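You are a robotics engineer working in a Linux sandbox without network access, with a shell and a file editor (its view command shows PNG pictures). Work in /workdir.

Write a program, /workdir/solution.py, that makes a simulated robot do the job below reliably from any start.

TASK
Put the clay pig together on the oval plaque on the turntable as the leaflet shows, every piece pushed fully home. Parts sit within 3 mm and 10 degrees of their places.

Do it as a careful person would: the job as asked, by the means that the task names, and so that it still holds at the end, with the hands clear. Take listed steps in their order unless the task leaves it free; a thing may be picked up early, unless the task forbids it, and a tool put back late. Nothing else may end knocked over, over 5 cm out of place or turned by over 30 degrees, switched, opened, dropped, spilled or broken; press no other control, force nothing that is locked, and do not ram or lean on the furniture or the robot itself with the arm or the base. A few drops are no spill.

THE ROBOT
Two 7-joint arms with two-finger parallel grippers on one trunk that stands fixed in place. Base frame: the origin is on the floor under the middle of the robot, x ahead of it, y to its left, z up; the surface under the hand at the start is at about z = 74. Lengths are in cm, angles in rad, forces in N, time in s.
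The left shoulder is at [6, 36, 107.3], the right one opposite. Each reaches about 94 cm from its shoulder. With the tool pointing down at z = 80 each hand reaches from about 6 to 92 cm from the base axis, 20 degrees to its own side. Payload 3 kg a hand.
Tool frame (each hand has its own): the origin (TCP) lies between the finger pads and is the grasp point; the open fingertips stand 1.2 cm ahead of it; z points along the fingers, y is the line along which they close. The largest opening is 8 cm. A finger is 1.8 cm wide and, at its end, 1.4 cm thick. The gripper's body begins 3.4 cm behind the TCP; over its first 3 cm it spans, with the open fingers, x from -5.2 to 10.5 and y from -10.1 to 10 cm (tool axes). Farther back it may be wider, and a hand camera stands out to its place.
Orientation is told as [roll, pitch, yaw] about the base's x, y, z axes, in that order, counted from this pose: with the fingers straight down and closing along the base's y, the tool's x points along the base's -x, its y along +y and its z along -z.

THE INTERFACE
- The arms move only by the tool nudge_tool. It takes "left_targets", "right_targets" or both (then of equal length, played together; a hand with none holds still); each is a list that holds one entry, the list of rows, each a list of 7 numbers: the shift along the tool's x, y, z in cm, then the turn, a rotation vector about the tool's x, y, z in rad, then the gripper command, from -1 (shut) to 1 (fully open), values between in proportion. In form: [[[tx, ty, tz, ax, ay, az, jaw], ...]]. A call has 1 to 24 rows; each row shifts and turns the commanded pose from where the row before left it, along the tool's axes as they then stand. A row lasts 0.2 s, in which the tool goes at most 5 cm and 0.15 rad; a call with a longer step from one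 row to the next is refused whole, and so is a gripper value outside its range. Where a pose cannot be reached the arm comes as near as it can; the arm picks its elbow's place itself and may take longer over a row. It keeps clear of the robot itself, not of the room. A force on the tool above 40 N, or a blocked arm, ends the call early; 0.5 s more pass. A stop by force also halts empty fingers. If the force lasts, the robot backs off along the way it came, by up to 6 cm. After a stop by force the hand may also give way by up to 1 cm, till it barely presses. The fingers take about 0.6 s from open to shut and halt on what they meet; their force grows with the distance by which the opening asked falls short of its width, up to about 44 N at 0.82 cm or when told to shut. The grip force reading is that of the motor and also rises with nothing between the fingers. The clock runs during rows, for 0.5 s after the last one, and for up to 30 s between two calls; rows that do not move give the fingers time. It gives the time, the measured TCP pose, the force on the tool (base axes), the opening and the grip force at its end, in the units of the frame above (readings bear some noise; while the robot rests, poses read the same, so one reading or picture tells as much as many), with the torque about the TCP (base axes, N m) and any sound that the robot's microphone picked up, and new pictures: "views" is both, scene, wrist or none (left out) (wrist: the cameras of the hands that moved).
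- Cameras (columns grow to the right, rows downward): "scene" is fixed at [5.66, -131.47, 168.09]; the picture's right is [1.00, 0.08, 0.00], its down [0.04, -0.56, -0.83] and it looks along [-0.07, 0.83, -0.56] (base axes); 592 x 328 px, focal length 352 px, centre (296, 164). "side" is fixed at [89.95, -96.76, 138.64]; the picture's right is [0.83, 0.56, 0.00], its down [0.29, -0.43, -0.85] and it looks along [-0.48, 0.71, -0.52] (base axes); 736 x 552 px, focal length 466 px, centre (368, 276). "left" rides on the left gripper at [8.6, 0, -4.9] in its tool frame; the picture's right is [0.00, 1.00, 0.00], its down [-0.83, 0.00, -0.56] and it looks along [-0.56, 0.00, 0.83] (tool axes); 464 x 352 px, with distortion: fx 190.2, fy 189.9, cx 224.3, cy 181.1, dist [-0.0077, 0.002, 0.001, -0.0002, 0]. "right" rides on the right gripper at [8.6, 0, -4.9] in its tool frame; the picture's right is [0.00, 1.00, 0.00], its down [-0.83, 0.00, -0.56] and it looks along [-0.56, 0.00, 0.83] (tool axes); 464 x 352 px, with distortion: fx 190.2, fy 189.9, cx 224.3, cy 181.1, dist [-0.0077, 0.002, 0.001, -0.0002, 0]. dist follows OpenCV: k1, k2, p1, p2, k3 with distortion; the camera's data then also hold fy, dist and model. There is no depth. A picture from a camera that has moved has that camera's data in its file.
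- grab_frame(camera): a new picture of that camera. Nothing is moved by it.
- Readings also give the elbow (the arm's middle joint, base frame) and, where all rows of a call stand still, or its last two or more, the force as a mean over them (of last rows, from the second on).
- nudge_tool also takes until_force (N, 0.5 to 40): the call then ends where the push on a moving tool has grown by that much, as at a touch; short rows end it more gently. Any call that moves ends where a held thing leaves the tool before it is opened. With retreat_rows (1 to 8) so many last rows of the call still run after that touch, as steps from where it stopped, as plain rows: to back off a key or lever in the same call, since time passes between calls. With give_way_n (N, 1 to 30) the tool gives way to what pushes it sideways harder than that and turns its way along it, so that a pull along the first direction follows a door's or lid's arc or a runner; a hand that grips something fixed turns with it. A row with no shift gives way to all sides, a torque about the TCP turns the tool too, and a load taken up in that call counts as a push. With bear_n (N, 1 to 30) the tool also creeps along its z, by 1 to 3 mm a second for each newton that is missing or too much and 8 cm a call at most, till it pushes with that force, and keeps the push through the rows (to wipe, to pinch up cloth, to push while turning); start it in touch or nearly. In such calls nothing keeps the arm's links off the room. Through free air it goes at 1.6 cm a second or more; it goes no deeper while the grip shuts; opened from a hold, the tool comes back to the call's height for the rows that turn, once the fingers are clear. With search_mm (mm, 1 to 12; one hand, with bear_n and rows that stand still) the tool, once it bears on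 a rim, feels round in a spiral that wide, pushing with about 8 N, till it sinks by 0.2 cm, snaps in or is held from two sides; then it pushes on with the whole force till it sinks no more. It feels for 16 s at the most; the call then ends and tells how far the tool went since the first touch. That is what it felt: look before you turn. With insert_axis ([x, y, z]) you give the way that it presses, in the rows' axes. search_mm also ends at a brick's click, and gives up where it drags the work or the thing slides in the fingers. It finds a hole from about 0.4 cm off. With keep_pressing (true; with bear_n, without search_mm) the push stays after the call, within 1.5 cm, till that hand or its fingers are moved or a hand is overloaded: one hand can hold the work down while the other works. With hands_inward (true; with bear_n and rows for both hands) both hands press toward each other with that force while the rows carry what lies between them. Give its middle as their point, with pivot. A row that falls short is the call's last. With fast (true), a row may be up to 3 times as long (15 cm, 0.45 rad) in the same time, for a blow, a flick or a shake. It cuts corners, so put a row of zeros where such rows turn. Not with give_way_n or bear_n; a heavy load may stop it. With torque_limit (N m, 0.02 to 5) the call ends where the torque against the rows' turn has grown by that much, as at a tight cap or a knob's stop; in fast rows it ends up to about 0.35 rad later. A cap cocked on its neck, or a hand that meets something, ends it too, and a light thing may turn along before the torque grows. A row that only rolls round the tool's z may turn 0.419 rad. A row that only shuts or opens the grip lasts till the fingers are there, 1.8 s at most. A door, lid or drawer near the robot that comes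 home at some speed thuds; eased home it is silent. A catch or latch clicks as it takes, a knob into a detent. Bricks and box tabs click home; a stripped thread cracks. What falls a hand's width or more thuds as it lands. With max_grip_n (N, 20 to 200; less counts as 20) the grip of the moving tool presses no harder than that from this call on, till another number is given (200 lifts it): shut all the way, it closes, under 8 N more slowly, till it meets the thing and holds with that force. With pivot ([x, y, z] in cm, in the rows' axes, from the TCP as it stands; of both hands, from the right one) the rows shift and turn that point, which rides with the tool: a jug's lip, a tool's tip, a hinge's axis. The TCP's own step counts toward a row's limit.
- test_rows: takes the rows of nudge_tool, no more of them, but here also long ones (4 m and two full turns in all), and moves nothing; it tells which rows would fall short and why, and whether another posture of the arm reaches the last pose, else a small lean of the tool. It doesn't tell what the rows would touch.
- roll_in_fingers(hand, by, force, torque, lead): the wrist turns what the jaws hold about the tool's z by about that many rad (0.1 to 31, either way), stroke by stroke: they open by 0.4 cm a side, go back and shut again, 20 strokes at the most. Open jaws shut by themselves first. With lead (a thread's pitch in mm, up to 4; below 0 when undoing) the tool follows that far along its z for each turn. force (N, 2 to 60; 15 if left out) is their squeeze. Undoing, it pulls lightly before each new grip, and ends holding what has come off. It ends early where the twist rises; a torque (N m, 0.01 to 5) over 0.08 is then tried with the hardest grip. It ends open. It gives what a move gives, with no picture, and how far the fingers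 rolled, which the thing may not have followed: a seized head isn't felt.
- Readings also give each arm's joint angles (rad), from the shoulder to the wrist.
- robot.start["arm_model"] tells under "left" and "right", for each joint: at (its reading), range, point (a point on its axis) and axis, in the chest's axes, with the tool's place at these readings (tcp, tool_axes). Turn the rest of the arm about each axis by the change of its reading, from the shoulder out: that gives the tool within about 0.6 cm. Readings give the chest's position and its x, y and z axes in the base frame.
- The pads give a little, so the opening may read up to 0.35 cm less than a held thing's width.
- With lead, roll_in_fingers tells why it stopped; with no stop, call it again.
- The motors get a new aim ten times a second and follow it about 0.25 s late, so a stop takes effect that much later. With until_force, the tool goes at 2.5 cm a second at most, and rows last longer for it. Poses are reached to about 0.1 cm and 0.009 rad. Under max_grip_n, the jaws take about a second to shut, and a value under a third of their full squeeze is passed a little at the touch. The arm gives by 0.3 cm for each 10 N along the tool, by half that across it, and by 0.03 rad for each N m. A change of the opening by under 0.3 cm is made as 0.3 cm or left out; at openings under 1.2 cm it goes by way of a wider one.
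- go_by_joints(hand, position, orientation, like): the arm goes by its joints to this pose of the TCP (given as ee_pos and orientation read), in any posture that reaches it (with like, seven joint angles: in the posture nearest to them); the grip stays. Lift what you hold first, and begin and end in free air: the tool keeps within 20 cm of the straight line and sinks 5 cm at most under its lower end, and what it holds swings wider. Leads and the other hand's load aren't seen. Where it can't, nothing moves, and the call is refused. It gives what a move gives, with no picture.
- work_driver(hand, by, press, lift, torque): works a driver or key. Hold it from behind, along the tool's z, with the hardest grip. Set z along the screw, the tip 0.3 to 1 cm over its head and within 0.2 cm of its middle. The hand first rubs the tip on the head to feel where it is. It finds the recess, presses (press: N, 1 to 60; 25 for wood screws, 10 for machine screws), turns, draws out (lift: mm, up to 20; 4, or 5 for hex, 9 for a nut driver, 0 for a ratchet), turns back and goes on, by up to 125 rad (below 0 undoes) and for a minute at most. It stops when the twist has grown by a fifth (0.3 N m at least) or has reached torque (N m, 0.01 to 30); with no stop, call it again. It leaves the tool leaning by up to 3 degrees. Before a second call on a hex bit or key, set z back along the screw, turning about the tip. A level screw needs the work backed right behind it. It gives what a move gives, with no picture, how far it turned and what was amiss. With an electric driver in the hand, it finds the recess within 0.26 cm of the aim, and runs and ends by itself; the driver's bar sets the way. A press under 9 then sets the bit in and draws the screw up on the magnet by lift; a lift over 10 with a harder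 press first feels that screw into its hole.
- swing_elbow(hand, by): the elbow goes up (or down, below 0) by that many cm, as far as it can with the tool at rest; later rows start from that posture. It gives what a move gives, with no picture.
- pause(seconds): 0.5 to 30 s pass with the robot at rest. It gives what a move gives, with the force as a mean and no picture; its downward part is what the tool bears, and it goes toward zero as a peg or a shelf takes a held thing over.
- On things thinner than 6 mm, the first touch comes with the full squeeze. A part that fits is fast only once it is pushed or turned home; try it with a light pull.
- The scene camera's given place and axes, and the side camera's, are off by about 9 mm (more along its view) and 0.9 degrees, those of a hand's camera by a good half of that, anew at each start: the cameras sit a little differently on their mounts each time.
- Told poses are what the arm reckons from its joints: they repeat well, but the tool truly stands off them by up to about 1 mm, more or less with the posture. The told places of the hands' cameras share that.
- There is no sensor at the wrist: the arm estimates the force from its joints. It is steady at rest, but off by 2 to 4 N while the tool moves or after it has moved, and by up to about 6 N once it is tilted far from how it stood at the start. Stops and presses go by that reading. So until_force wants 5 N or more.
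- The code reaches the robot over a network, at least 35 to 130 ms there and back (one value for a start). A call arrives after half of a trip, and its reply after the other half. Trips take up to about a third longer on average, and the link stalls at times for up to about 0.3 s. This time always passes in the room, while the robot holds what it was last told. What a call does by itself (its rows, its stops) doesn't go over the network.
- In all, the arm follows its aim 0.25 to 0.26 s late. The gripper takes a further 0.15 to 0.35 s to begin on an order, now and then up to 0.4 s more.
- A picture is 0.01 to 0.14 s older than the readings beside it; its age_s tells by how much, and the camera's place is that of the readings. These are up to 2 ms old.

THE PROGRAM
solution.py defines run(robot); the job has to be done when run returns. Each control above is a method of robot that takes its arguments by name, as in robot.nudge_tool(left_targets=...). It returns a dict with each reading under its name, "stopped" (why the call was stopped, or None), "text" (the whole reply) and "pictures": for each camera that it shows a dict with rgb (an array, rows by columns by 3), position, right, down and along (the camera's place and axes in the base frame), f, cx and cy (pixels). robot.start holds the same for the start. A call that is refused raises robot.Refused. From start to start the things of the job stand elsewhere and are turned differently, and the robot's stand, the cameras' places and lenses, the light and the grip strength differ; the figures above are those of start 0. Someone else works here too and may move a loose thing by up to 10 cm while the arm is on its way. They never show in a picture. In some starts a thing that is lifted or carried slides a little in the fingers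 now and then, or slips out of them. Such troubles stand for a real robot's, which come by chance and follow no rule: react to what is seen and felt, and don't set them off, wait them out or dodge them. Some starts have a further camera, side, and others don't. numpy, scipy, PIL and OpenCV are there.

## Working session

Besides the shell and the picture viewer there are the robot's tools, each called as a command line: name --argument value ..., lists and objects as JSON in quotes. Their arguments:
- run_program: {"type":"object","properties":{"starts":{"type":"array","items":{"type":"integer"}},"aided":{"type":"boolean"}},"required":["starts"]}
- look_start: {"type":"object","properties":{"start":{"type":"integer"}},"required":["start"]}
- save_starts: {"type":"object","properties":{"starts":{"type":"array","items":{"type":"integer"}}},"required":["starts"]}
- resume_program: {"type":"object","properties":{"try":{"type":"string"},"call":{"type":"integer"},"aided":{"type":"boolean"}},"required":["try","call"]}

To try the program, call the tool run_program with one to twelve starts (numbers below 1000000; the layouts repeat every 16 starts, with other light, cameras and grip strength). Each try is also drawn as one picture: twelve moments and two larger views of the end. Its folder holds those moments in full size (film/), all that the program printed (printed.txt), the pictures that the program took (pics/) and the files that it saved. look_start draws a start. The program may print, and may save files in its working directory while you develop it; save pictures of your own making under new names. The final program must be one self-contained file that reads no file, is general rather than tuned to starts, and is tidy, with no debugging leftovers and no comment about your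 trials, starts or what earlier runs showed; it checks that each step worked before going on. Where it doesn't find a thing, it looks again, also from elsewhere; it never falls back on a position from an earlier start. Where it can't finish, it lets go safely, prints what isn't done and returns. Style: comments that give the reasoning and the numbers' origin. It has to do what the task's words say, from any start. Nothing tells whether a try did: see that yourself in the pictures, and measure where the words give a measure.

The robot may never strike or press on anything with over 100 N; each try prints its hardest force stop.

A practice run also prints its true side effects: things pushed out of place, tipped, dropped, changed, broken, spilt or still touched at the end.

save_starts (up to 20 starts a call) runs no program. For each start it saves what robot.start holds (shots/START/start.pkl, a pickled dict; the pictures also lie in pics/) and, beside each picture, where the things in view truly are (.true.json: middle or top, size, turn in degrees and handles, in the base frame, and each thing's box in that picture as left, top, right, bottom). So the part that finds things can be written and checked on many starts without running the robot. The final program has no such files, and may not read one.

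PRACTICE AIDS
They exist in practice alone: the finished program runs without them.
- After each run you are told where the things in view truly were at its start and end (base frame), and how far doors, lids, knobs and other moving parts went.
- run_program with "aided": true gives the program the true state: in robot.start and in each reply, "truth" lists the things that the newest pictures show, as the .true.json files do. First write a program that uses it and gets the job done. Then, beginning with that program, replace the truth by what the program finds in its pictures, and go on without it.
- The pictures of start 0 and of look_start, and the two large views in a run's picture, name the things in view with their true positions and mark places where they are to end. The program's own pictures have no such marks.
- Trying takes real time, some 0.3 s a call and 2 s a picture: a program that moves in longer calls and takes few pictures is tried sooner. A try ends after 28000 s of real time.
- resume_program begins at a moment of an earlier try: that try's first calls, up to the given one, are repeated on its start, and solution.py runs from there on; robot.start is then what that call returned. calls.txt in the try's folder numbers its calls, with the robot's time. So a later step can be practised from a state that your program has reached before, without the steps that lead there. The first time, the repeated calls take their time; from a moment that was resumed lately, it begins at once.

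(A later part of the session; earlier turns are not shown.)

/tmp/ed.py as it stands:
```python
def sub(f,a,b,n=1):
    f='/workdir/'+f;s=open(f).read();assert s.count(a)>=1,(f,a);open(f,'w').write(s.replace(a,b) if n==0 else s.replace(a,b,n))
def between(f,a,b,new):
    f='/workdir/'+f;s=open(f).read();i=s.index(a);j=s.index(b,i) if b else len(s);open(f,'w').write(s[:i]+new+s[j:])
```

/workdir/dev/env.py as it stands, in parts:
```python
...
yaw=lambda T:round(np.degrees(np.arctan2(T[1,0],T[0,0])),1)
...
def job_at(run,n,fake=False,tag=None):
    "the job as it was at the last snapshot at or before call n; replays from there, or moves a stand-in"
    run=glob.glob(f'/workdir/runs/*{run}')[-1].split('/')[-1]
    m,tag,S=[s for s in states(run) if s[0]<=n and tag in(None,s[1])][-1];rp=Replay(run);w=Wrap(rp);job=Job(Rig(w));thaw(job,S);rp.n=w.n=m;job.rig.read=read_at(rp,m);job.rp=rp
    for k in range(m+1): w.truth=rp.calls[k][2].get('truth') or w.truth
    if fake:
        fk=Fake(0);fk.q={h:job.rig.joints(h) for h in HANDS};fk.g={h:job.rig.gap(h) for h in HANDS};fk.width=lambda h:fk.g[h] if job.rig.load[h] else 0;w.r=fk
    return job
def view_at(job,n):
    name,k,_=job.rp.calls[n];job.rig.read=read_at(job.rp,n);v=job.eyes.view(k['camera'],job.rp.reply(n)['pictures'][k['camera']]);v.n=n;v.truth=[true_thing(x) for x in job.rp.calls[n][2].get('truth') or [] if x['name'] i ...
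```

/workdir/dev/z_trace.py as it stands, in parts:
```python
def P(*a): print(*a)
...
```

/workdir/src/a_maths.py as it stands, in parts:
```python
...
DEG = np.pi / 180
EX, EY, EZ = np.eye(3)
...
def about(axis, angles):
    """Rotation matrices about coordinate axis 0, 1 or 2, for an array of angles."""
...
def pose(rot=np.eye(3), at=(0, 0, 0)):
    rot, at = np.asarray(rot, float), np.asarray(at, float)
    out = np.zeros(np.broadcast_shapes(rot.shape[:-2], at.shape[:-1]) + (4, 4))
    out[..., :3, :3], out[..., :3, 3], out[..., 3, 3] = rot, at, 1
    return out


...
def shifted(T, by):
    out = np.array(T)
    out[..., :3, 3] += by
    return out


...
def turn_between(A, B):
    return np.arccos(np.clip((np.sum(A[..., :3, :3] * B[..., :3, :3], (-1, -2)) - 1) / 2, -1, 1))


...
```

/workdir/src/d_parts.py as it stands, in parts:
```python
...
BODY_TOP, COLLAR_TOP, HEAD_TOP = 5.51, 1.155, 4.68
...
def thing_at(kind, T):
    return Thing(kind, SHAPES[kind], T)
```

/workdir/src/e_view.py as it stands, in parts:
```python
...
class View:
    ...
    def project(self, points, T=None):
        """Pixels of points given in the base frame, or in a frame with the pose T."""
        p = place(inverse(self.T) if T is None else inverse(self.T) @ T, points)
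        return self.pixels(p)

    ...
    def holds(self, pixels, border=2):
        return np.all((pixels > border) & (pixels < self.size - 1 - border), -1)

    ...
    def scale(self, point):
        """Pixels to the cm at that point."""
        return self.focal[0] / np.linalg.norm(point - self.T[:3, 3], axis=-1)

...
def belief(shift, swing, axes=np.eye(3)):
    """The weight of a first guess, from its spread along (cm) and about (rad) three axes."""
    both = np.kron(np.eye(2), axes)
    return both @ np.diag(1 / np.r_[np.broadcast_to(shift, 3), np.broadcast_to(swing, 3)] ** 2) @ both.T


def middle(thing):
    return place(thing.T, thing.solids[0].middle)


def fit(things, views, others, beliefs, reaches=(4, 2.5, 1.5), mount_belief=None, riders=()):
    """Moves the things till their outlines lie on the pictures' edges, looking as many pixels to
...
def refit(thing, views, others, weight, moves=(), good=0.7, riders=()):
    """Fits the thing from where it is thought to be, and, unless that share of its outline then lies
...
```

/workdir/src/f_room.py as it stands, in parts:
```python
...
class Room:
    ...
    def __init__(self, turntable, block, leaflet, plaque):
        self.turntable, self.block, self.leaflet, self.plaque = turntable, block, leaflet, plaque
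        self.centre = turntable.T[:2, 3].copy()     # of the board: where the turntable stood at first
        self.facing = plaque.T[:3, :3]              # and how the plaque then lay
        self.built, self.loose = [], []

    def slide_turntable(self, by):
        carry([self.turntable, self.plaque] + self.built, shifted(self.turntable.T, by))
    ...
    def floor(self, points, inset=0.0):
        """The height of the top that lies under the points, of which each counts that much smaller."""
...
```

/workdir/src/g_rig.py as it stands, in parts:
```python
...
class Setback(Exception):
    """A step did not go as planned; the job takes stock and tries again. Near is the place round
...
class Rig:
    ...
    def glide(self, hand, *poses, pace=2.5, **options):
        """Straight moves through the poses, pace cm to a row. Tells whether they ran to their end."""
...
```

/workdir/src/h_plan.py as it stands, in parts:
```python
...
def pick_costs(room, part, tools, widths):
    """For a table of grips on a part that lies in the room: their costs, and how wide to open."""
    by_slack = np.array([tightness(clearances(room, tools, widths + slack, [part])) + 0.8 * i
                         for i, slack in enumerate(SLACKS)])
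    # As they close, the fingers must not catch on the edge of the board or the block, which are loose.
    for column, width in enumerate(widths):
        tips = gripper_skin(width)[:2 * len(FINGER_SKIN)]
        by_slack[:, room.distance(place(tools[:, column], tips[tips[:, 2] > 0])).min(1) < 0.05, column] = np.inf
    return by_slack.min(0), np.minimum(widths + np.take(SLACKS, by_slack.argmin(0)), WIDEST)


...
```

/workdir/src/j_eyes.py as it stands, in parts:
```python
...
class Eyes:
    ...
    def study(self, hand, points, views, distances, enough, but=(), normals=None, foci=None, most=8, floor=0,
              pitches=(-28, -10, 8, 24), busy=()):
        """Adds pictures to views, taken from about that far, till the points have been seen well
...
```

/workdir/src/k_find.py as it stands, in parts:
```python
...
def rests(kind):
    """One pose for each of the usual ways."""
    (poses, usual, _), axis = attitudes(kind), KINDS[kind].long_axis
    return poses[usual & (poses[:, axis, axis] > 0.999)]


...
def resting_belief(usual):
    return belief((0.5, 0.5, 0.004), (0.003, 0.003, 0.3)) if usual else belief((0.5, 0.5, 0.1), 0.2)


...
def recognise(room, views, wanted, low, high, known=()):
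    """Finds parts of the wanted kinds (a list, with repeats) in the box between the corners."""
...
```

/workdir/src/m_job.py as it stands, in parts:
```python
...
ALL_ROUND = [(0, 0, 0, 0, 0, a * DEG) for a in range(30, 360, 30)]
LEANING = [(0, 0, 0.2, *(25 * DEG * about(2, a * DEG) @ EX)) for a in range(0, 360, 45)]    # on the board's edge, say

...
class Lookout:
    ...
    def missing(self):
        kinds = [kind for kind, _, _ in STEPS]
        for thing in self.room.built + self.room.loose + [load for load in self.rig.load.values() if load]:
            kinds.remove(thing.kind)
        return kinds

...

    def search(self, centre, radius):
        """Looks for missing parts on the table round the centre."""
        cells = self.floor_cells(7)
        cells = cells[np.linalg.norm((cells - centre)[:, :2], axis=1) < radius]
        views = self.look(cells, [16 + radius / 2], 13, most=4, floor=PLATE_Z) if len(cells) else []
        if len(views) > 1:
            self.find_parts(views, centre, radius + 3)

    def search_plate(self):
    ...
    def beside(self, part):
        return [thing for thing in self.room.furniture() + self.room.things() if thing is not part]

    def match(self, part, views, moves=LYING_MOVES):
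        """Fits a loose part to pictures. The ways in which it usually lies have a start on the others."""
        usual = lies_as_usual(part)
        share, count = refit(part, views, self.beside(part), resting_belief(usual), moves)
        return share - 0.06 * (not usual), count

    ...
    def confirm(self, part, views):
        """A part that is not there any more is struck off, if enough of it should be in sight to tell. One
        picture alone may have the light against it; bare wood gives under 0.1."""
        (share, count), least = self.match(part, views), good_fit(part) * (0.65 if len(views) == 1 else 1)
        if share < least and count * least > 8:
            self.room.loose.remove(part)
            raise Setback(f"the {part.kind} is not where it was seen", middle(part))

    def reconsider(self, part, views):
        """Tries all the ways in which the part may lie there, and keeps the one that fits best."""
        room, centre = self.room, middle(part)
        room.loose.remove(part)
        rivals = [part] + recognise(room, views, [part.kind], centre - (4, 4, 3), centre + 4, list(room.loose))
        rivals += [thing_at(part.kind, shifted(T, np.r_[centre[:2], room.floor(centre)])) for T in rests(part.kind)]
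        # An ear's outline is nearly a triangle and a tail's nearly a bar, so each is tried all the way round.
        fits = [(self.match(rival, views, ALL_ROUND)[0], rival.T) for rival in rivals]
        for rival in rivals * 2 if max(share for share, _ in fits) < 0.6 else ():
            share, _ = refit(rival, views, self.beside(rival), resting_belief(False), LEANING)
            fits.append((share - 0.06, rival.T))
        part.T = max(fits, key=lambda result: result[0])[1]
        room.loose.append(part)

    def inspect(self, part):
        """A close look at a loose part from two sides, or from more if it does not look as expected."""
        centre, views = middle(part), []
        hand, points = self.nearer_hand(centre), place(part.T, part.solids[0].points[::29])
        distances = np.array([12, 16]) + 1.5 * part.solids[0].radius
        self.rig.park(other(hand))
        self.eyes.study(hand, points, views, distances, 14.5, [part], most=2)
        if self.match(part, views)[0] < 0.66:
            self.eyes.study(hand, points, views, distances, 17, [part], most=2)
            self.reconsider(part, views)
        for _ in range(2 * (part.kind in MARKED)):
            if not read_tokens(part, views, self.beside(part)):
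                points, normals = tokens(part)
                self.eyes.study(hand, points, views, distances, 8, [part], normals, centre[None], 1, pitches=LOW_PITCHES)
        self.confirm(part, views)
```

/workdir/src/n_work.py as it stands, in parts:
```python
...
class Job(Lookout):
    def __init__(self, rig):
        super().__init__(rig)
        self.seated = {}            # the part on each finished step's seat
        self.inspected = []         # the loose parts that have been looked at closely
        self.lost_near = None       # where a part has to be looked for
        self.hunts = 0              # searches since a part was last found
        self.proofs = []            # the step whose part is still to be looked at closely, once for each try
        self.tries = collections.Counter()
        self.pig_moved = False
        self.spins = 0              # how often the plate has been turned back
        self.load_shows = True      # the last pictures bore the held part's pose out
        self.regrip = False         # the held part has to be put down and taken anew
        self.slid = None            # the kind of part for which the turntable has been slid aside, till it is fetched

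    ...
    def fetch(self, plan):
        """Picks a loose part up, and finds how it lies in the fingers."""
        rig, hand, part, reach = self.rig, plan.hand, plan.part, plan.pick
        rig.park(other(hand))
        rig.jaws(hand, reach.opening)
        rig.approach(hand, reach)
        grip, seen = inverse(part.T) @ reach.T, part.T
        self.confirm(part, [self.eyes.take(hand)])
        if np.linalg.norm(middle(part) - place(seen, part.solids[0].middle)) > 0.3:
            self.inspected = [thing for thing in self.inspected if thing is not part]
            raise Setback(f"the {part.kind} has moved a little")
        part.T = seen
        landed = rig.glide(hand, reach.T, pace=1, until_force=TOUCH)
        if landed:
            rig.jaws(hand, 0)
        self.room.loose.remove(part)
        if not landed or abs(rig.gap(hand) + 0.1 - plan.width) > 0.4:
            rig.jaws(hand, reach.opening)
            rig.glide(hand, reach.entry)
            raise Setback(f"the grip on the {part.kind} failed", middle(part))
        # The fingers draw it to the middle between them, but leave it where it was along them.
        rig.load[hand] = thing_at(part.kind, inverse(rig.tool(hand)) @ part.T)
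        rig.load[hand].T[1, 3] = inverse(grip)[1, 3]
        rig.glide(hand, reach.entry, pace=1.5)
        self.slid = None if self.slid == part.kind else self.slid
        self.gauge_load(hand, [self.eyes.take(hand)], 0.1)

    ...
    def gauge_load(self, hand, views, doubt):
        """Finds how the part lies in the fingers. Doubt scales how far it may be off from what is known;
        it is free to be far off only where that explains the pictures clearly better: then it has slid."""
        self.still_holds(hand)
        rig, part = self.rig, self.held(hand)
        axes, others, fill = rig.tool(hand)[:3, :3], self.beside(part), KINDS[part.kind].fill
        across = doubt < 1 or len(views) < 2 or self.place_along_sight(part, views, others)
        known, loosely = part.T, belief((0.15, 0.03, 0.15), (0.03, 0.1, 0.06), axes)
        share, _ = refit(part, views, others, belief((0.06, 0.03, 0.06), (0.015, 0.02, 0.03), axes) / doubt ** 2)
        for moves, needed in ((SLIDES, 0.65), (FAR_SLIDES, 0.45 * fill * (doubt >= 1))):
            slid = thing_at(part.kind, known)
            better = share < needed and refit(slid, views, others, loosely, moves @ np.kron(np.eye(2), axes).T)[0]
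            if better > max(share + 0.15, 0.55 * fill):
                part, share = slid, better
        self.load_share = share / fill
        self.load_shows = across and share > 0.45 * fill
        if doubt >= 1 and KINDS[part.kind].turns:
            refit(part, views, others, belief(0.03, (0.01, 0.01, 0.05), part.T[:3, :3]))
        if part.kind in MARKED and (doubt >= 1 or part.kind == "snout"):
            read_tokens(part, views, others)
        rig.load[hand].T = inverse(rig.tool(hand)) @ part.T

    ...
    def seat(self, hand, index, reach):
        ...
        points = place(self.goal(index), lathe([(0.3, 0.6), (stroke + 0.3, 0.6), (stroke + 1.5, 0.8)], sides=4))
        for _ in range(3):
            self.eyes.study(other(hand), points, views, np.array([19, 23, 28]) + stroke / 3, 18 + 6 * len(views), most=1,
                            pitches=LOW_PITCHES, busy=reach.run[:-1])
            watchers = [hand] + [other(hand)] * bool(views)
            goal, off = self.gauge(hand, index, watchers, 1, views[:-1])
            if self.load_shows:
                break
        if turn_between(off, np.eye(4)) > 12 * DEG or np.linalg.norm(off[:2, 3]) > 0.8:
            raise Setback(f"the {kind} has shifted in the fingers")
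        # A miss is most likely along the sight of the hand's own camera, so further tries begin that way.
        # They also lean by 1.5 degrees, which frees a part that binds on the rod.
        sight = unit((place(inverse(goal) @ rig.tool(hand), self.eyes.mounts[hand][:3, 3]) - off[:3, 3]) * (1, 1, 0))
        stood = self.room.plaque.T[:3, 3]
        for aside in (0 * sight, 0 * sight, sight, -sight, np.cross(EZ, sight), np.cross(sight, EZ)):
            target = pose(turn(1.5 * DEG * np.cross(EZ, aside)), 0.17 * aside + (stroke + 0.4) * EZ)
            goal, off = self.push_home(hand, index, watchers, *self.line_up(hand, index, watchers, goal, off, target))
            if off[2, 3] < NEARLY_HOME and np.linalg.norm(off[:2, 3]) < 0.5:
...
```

```bash
cd /workdir && export OPENBLAS_NUM_THREADS=1 && cat > /tmp/p2.py <<'EOF'
exec(open('/workdir/dev/ed.py').read())
sub('src/n_work.py','''        self.load_share = share / fill
        self.load_shows = across and share > 0.45 * fill
''','''        self.load_share = share / fill
        self.load_shows = across and self.load_share > 0.45
''')
sub('src/n_work.py','''        self.load_shows = True      # the last pictures bore the held part's pose out
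''','''        self.load_share = 1         # of the held part's outline, so much lay on edges in the last pictures
        self.load_shows = True      # and they bore its pose out, along the hand's own sight as well
''')
sub('src/n_work.py','''        if turn_between(off, np.eye(4)) > 12 * DEG or np.linalg.norm(off[:2, 3]) > 0.8:
''','''        self.regrip = self.load_share < 0.25 and not rig.daring     # a blind push could knock it out of the fingers
        if self.regrip or turn_between(off, np.eye(4)) > 12 * DEG or np.linalg.norm(off[:2, 3]) > 0.8:
''')
sub('src/n_work.py','''            rig.glide(hand, reach.entry)
            raise Setback(f"the grip on''','''            rig.glide(hand, reach.entry)
            self.room.failed.append(reach.T)
            raise Setback(f"the grip on''')
sub('src/f_room.py','''        self.built, self.loose = [], []
''','''        self.built, self.loose = [], []
        self.failed = []                            # the tool's poses at grips that failed
''')
sub('src/h_plan.py','''    return by_slack.min(0), np.minimum(''','''    for failed in room.failed:      # what went wrong within 0.7 cm and 18 degrees of a grip is likely to again
        alike = np.abs(tools[..., :3, 1] @ failed[:3, 1]) * (tools[..., :3, 2] @ failed[:3, 2])
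        by_slack += 6 * np.exp(-np.sum((tools - failed)[..., :3, 3] ** 2, -1) / 0.7 ** 2 - (1 - alike) / 0.05)
    return by_slack.min(0), np.minimum(''')
sub('src/m_job.py','''LEANING = ''','''LOOKALIKES = ("tail", "ear", "snout", "arm")    # from afar, each is a small lump of clay on a dowel
LEANING = ''')
between('src/m_job.py','    def reconsider(','    def inspect(','''    def best_way(self, kind, centre, views, known=()):
        """Tries all the ways in which a part of that kind may lie there. Returns the best share and its pose."""
        room = self.room
        rivals = list(known) + recognise(room, views, [kind], centre - (4, 4, 3), centre + 4, list(room.loose))
        rivals += [thing_at(kind, shifted(T, np.r_[centre[:2], room.floor(centre)])) for T in rests(kind)]
        # An ear's outline is nearly a triangle and a tail's nearly a bar, so each is tried all the way round.
        fits = [(self.match(rival, views, ALL_ROUND)[0], rival.T) for rival in rivals]
        for rival in rivals * 2 if known and max(share for share, _ in fits) < 0.6 else ():
            share, _ = refit(rival, views, self.beside(rival), resting_belief(False), LEANING)
            fits.append((share - 0.06, rival.T))
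        return max(fits, key=lambda result: result[0])

    def reconsider(self, part, views):
        """Finds how the part lies, and whether it is one of another kind. Then the first that was taken
        for that kind is tried as this one. The right kind gives 0.7 or more, a wrong one 0.5."""
        room, centre, to_come = self.room, middle(part), self.missing() + [thing.kind for thing in self.room.loose]
        room.loose.remove(part)
        share, part.T = self.best_way(part.kind, centre, views, [part])
        kinds = [kind for kind in LOOKALIKES if kind in to_come and kind != part.kind] * (part.kind in LOOKALIKES)
        rivals = [(*self.best_way(kind, centre, views), kind) for kind in kinds if share < 0.6]
        better, T, kind = max(rivals, key=lambda rival: rival[0], default=(0, None, None))
        if better < max(share + 0.2, 0.6):
            return room.loose.append(part)
        if kind not in self.missing():
            swapped = next(thing for thing in room.loose if thing.kind == kind)
            room.loose[room.loose.index(swapped)] = thing_at(part.kind, swapped.T)
        room.loose.append(thing_at(kind, T))
        raise Setback(f"what looked like the {part.kind} is the {kind}")

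''')
sub('src/m_job.py','''        self.eyes.study(hand, points, views, distances, 14.5, [part], most=2)
''','''        self.eyes.study(hand, points, views, distances, 14.5, [part], most=2)
        self.follow_block(views)
''')
sub('src/m_job.py','''        self.confirm(part, views)
''','''        if part.kind == "collar" and part.T[2, 2] < 0:      # it is the same either way up
            part.T = part.T @ pose(about(0, np.pi), COLLAR_TOP * EZ)
        self.confirm(part, views)
''')
sub('src/m_job.py','''        if len(views) > 1:
            self.find_parts''','''        if len(views) > 1:
            self.follow_block(views)
            self.find_parts''')
sub('src/m_job.py','''    def search(self''','''    def follow_block(self, views):
        """The block is light, and a finger or a part may have shifted it. It has, if that fits clearly better."""
        block, others = self.room.block, self.beside(self.room.block)
        stayed, moved = thing_at("block", block.T), thing_at("block", block.T)
        before, _ = fit([stayed], views, others, [belief((0.03, 0.03, 0.01), 0.001)], (2.5, 1.5))[0]
        after, count = fit([moved], views, others, [belief((1, 1, 0.01), (0.001, 0.001, 0.1))], (12, 6, 3, 1.5))[0]
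        if after > max(1.3 * before, 0.5 * count) + 30:
            block.T = moved.T

    def search(self''')
EOF
python3 /tmp/p2.py; grep -n "class Thing" -B2 -A12 src/c_solid.py; grep -n "def between" -A6 dev/ed.py; sed -n '/def follow_block/,$p' src/m_job.py | grep -n "def "; sed -n 110,192p src/f_room.py
```

```text
80-
81-@dataclass(eq=False)
82:class Thing:
83-    kind: str
84-    solids: list
85-    T: np.ndarray
86-
87-
88-def carry(things, T):
89-    """Moves the things as one, so that the first has the pose T."""
90-    move = T @ inverse(things[0].T)
91-    for thing in things[1:]:
92-        thing.T = move @ thing.T
93-    things[0].T = T
94-
3:def between(f,a,b,new):
4-    f='/workdir/'+f;s=open(f).read();i=s.index(a);j=s.index(b,i) if b else len(s);open(f,'w').write(s[:i]+new+s[j:])
1:    def follow_block(self, views):
10:    def search(self, centre, radius):
19:    def search_plate(self):
29:    def beside(self, part):
32:    def match(self, part, views, moves=LYING_MOVES):
38:    def borne_out(self, part, views):
43:    def confirm(self, part, views):
51:    def best_way(self, kind, centre, views, known=()):
63:    def reconsider(self, part, views):
80:    def inspect(self, part):
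        self.built, self.loose = [], []
        self.failed = []                            # the tool's poses at grips that failed

    def slide_turntable(self, by):
        carry([self.turntable, self.plaque] + self.built, shifted(self.turntable.T, by))

    def way_back(self):
        """From where the turntable is to where it stood at first."""
        return np.r_[self.centre - self.turntable.T[:2, 3], 0]

    def turn_back(self):
        """The angle from how the plaque lies to how it lay at first."""
        return roll_of(self.plaque.T[:3, :3].T @ self.facing)

    def beyond_plate(self, points):
        """How far the points lie outside the plate's rim, seen from above."""
        x, y = np.float32(self.turntable.T[:2, 3])
        return np.hypot(points[..., 0] - x, points[..., 1] - y) - PLATE_RADIUS

    def furniture(self):
        return [self.turntable, self.block, self.leaflet]

    def things(self):
        return [self.plaque] + self.built + self.loose

    def floor(self, points, inset=0.0):
        """The height of the top that lies under the points, of which each counts that much smaller."""
        raised = points[..., 2] > PLATE_Z - 0.6
        on_plaque = np.linalg.norm(place(inverse(self.plaque.T), points)[..., :2] / (PLAQUE_RADII - inset), axis=-1) < 1
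        on_block = np.abs(place(inverse(self.block.T), points)[..., :2]).max(-1) < BLOCK_HALF - inset
        on_board = np.all(np.abs(points[..., :2] - self.centre) < BOARD_HALF - inset, -1)
        return np.select([raised & on_plaque, raised & (self.beyond_plate(points) < -inset), on_block, on_board],
                         [PLATE_Z + PLAQUE_TOP, PLATE_Z, BLOCK_Z, BOARD_Z], TABLE_Z)

    def inside_table(self, points):
        """How far the points lie within the table's outline, seen from above."""
        x, y = np.moveaxis(points[..., :2] - self.centre, -1, 0)
        return np.minimum.reduce([x - TABLE_FRONT, TABLE_BACK - x, y - TABLE_END, WALL_Y - y])

    def on_table(self, points):
        return self.inside_table(points) > 0

    def meets_table(self, eye, rays):
        return self.on_table(eye + rays * (TABLE_Z - eye[2]) / np.minimum(rays[:, 2:], -1e-3))

    def distance(self, points):
        """How far the points are from the furniture."""
        x, y, z = np.moveaxis(points, -1, 0)
        beyond = self.beyond_plate(points)
        half = LEAFLET_SIZE[0] / 2 + 0.5        # the leaflet and its stand, with 0.5 cm to spare
        boxes = [(np.eye(4), np.r_[self.centre - BOARD_HALF, 0], np.r_[self.centre + BOARD_HALF, BOARD_Z]),
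                 (self.block.T, (-BLOCK_HALF, -BLOCK_HALF, -9), (BLOCK_HALF, BLOCK_HALF, 0)),
                 (self.leaflet.T, (-0.5, -half, -1), (25, half, LEAFLET_SIZE[1] + 0.5))]
        return np.minimum.reduce(
            [z - TABLE_Z, np.float32(self.centre[1] + WALL_Y) - y,
             np.maximum(beyond - 0.2, np.abs(z - PLATE_Z + PLATE_THICKNESS / 2) - PLATE_THICKNESS / 2),
             np.maximum(beyond + PLATE_RADIUS - FOOT_RADIUS, z - PLATE_Z)]
            + [outside_box(*np.moveaxis(place(inverse(T).astype(np.float32), points), -1, 0),
                           np.float32(low), np.float32(high)) for T, low, high in boxes])

    def clearance(self, tools, gap, but=(), floor=-np.inf):
        """For each tool pose how far the gripper stays from everything; poses that fall under floor
        are not looked at further."""
        points, out = gripper_skin(gap), np.zeros(len(tools))
        for i in range(0, len(tools), 200):
            out[i:i + 200] = self.distance(place(tools[i:i + 200].astype(np.float32), points)).min(1)
        for thing in self.things():
            alive = out > floor
            if thing not in but and alive.any():
                out[alive] = np.minimum(out[alive], clearance_to(thing, tools[alive], gap))
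        return out

    def ball_clearance(self, centres, radii):
        """The same for sets of balls, of which the last axis but one runs through a set."""
        out = self.distance(centres)
        bounds = [place(thing.T, solid.points) for thing in self.things() for solid in thing.solids
                  if solid.colour != "dark"]
        if bounds:
            low, high = np.array([(p.min(0), p.max(0)) for p in bounds]).swapaxes(0, 1)
            beyond = np.maximum(np.maximum(low - centres[..., None, :], centres[..., None, :] - high), 0)
            out = np.minimum(out, np.linalg.norm(beyond, axis=-1).min(-1))
        return (out - radii).min(-1)
```

```bash
cd /workdir && export OPENBLAS_NUM_THREADS=1 && cat > dev/t_insp2.py <<'EOF'
# t_insp2 GLOB : at each inspection, does the block move, is the part relabelled
exec(open('/workdir/dev/env.py').read())
N=0
for d in sorted(sum([glob.glob('/workdir/runs/'+g) for g in sys.argv[1:]],[])):
    run=d.split('/')[-1];n=0;I=[];cur=None;step0=0
    for l in open(d+'/log.txt'):
        s=l.strip()
        if s[:1]=='#': n=int(s[1:].split()[0])
        elif s.startswith('== '): step0=int(s.split()[5])
        elif s.startswith('-- inspect'): cur=(step0,n,s.split("'")[1])
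        elif cur and s.startswith(('confirm','Step')):
            I.append((*cur,n));cur=None
    for a,n0,kind,n1 in I:
        job=job_at(run,a,tag='advance');V=[view_at(job,m) for m in range(n0+1,n1+1) if job.rp.calls[m][0]=='grab_frame']
        if len(V)<2: continue
        N+=1;c=[p for p in job.room.loose if p.kind==kind];p=max(c,key=lambda p:min(v.scale(middle(p))*v.holds(v.project(middle(p))) for v in V[:2]))
        B=job.room.block.T;job.follow_block(V[:2])
        if B is not job.room.block.T: P(run[:3],run[9:],a,'block moved',(job.room.block.T-B)[:2,3],yaw(job.room.block.T)-yaw(B))
        s0=job.match(p,V[:2])[0]
        tr=[t for v in V for t in v.truth if np.linalg.norm(middle(t)-middle(p))<1.6];tk=min(tr,key=lambda t:np.linalg.norm(middle(t)-middle(p))).kind if tr else '?'
        if s0<.66 and kind in LOOKALIKES:
            c=time.process_time();out='kept'
            try: job.reconsider(p,V)
            except Setback as e: out=str(e)
            if out!='kept' or tk!=kind or time.process_time()-c>6: P(run[:3],run[9:],a,kind,tk,f'{s0:.2f} v{len(V)}',out,f'{time.process_time()-c:.0f}s')
P(N)
EOF
(python3 dev/t_insp2.py '028*' > /tmp/i28.txt 2>&1 &  python3 dev/t_insp2.py '027*' > /tmp/i27.txt 2>&1; wait); cat /tmp/i28.txt /tmp/i27.txt
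```

```text
028 80 572 snout snout 0.23 v2 kept 9s
028 80 586 snout snout 0.50 v4 kept 17s
028 86 333 tail tail 0.58 v2 kept 9s
028 87 220 arm arm 0.49 v2 kept 7s
028 87 380 block moved [ 0.46 -0.7 ] 4.5
028 87 391 block moved [ 0.46 -0.67] 4.6
028 87 391 tail tail 0.60 v3 kept 12s
028 87 401 block moved [ 0.46 -0.67] 4.6
028 87 425 tail ? 0.01 v3 kept 8s
028 87 482 block moved [ 0.46 -0.68] 4.7
028 87 492 block moved [ 0.45 -0.7 ] 4.6
028 87 504 block moved [ 0.46 -0.7 ] 4.7
028 87 514 block moved [ 0.48 -0.68] 4.6
028 87 524 block moved [ 0.46 -0.68] 4.6
028 87 532 block moved [ 0.46 -0.66] 4.7
028 87 594 block moved [ 0.39 -0.67] 4.5
028 87 594 tail ear 0.34 v3 what looked like the tail is the ear 12s
028 87 641 tail ear 0.44 v3 what looked like the tail is the ear 9s
028 88 438 tail ear 0.51 v2 what looked like the tail is the ear 8s
028 88 458 tail ear 0.53 v2 what looked like the tail is the ear 8s
028 88 482 tail ear 0.53 v3 what looked like the tail is the ear 11s
028 88 501 tail ear 0.47 v3 what looked like the tail is the ear 11s
028 88 529 tail ear 0.52 v3 what looked like the tail is the ear 11s
028 88 557 tail ear 0.51 v3 what looked like the tail is the ear 11s
028 89 367 tail tail 0.53 v2 kept 8s
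028 91 366 arm apple 0.22 v4 kept 21s
028 91 512 arm arm 0.50 v3 kept 11s
028 93 201 arm arm 0.53 v2 kept 10s
028 93 406 snout ear 0.21 v3 kept 14s
028 93 421 snout snout 0.41 v3 kept 9s
028 94 262 arm arm 0.58 v2 kept 9s
156
027 69 300 arm arm 0.53 v2 kept 8s
027 69 417 tail tail 0.51 v2 kept 8s
027 70 273 arm arm 0.45 v2 kept 9s
027 71 391 tail tail 0.41 v2 kept 7s
027 72 451 tail tail 0.52 v2 kept 8s
027 72 528 snout ? 0.00 v2 kept 8s
027 72 566 snout snout 0.49 v4 kept 6s
027 73 290 arm arm 0.47 v2 kept 6s
027 73 290 arm arm 0.56 v2 kept 11s
027 76 354 tail tail 0.45 v2 kept 8s
027 77 209 arm arm 0.53 v2 kept 11s
027 77 323 tail tail 0.59 v2 kept 8s
027 77 403 snout ear 0.26 v4 kept 18s
027 77 421 snout snout 0.49 v3 kept 11s
027 77 475 snout ? 0.18 v2 kept 7s
027 84 296 arm arm 0.57 v2 kept 10s
150
```

```bash
cd /workdir && export OPENBLAS_NUM_THREADS=1 && cp -r src bak/src_029 && ./build_x e11 && python3 -c "import ast;ast.parse(open('solution.py').read())" && cat dev/e11.py
```

```text
def run(robot):
    import traceback
    job=start_job(robot)
    try: job.work()
    except Exception: P(traceback.format_exc())
    try: job.finish()
    except Exception: P(traceback.format_exc())
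    P('FINAL',' | '.join(f'{p.kind} '+true_off(job,p,i)[5:] for i,p in job.seated.items()))
    P('END',len(job.room.built),job.rig.read['t'],time.process_time())
```

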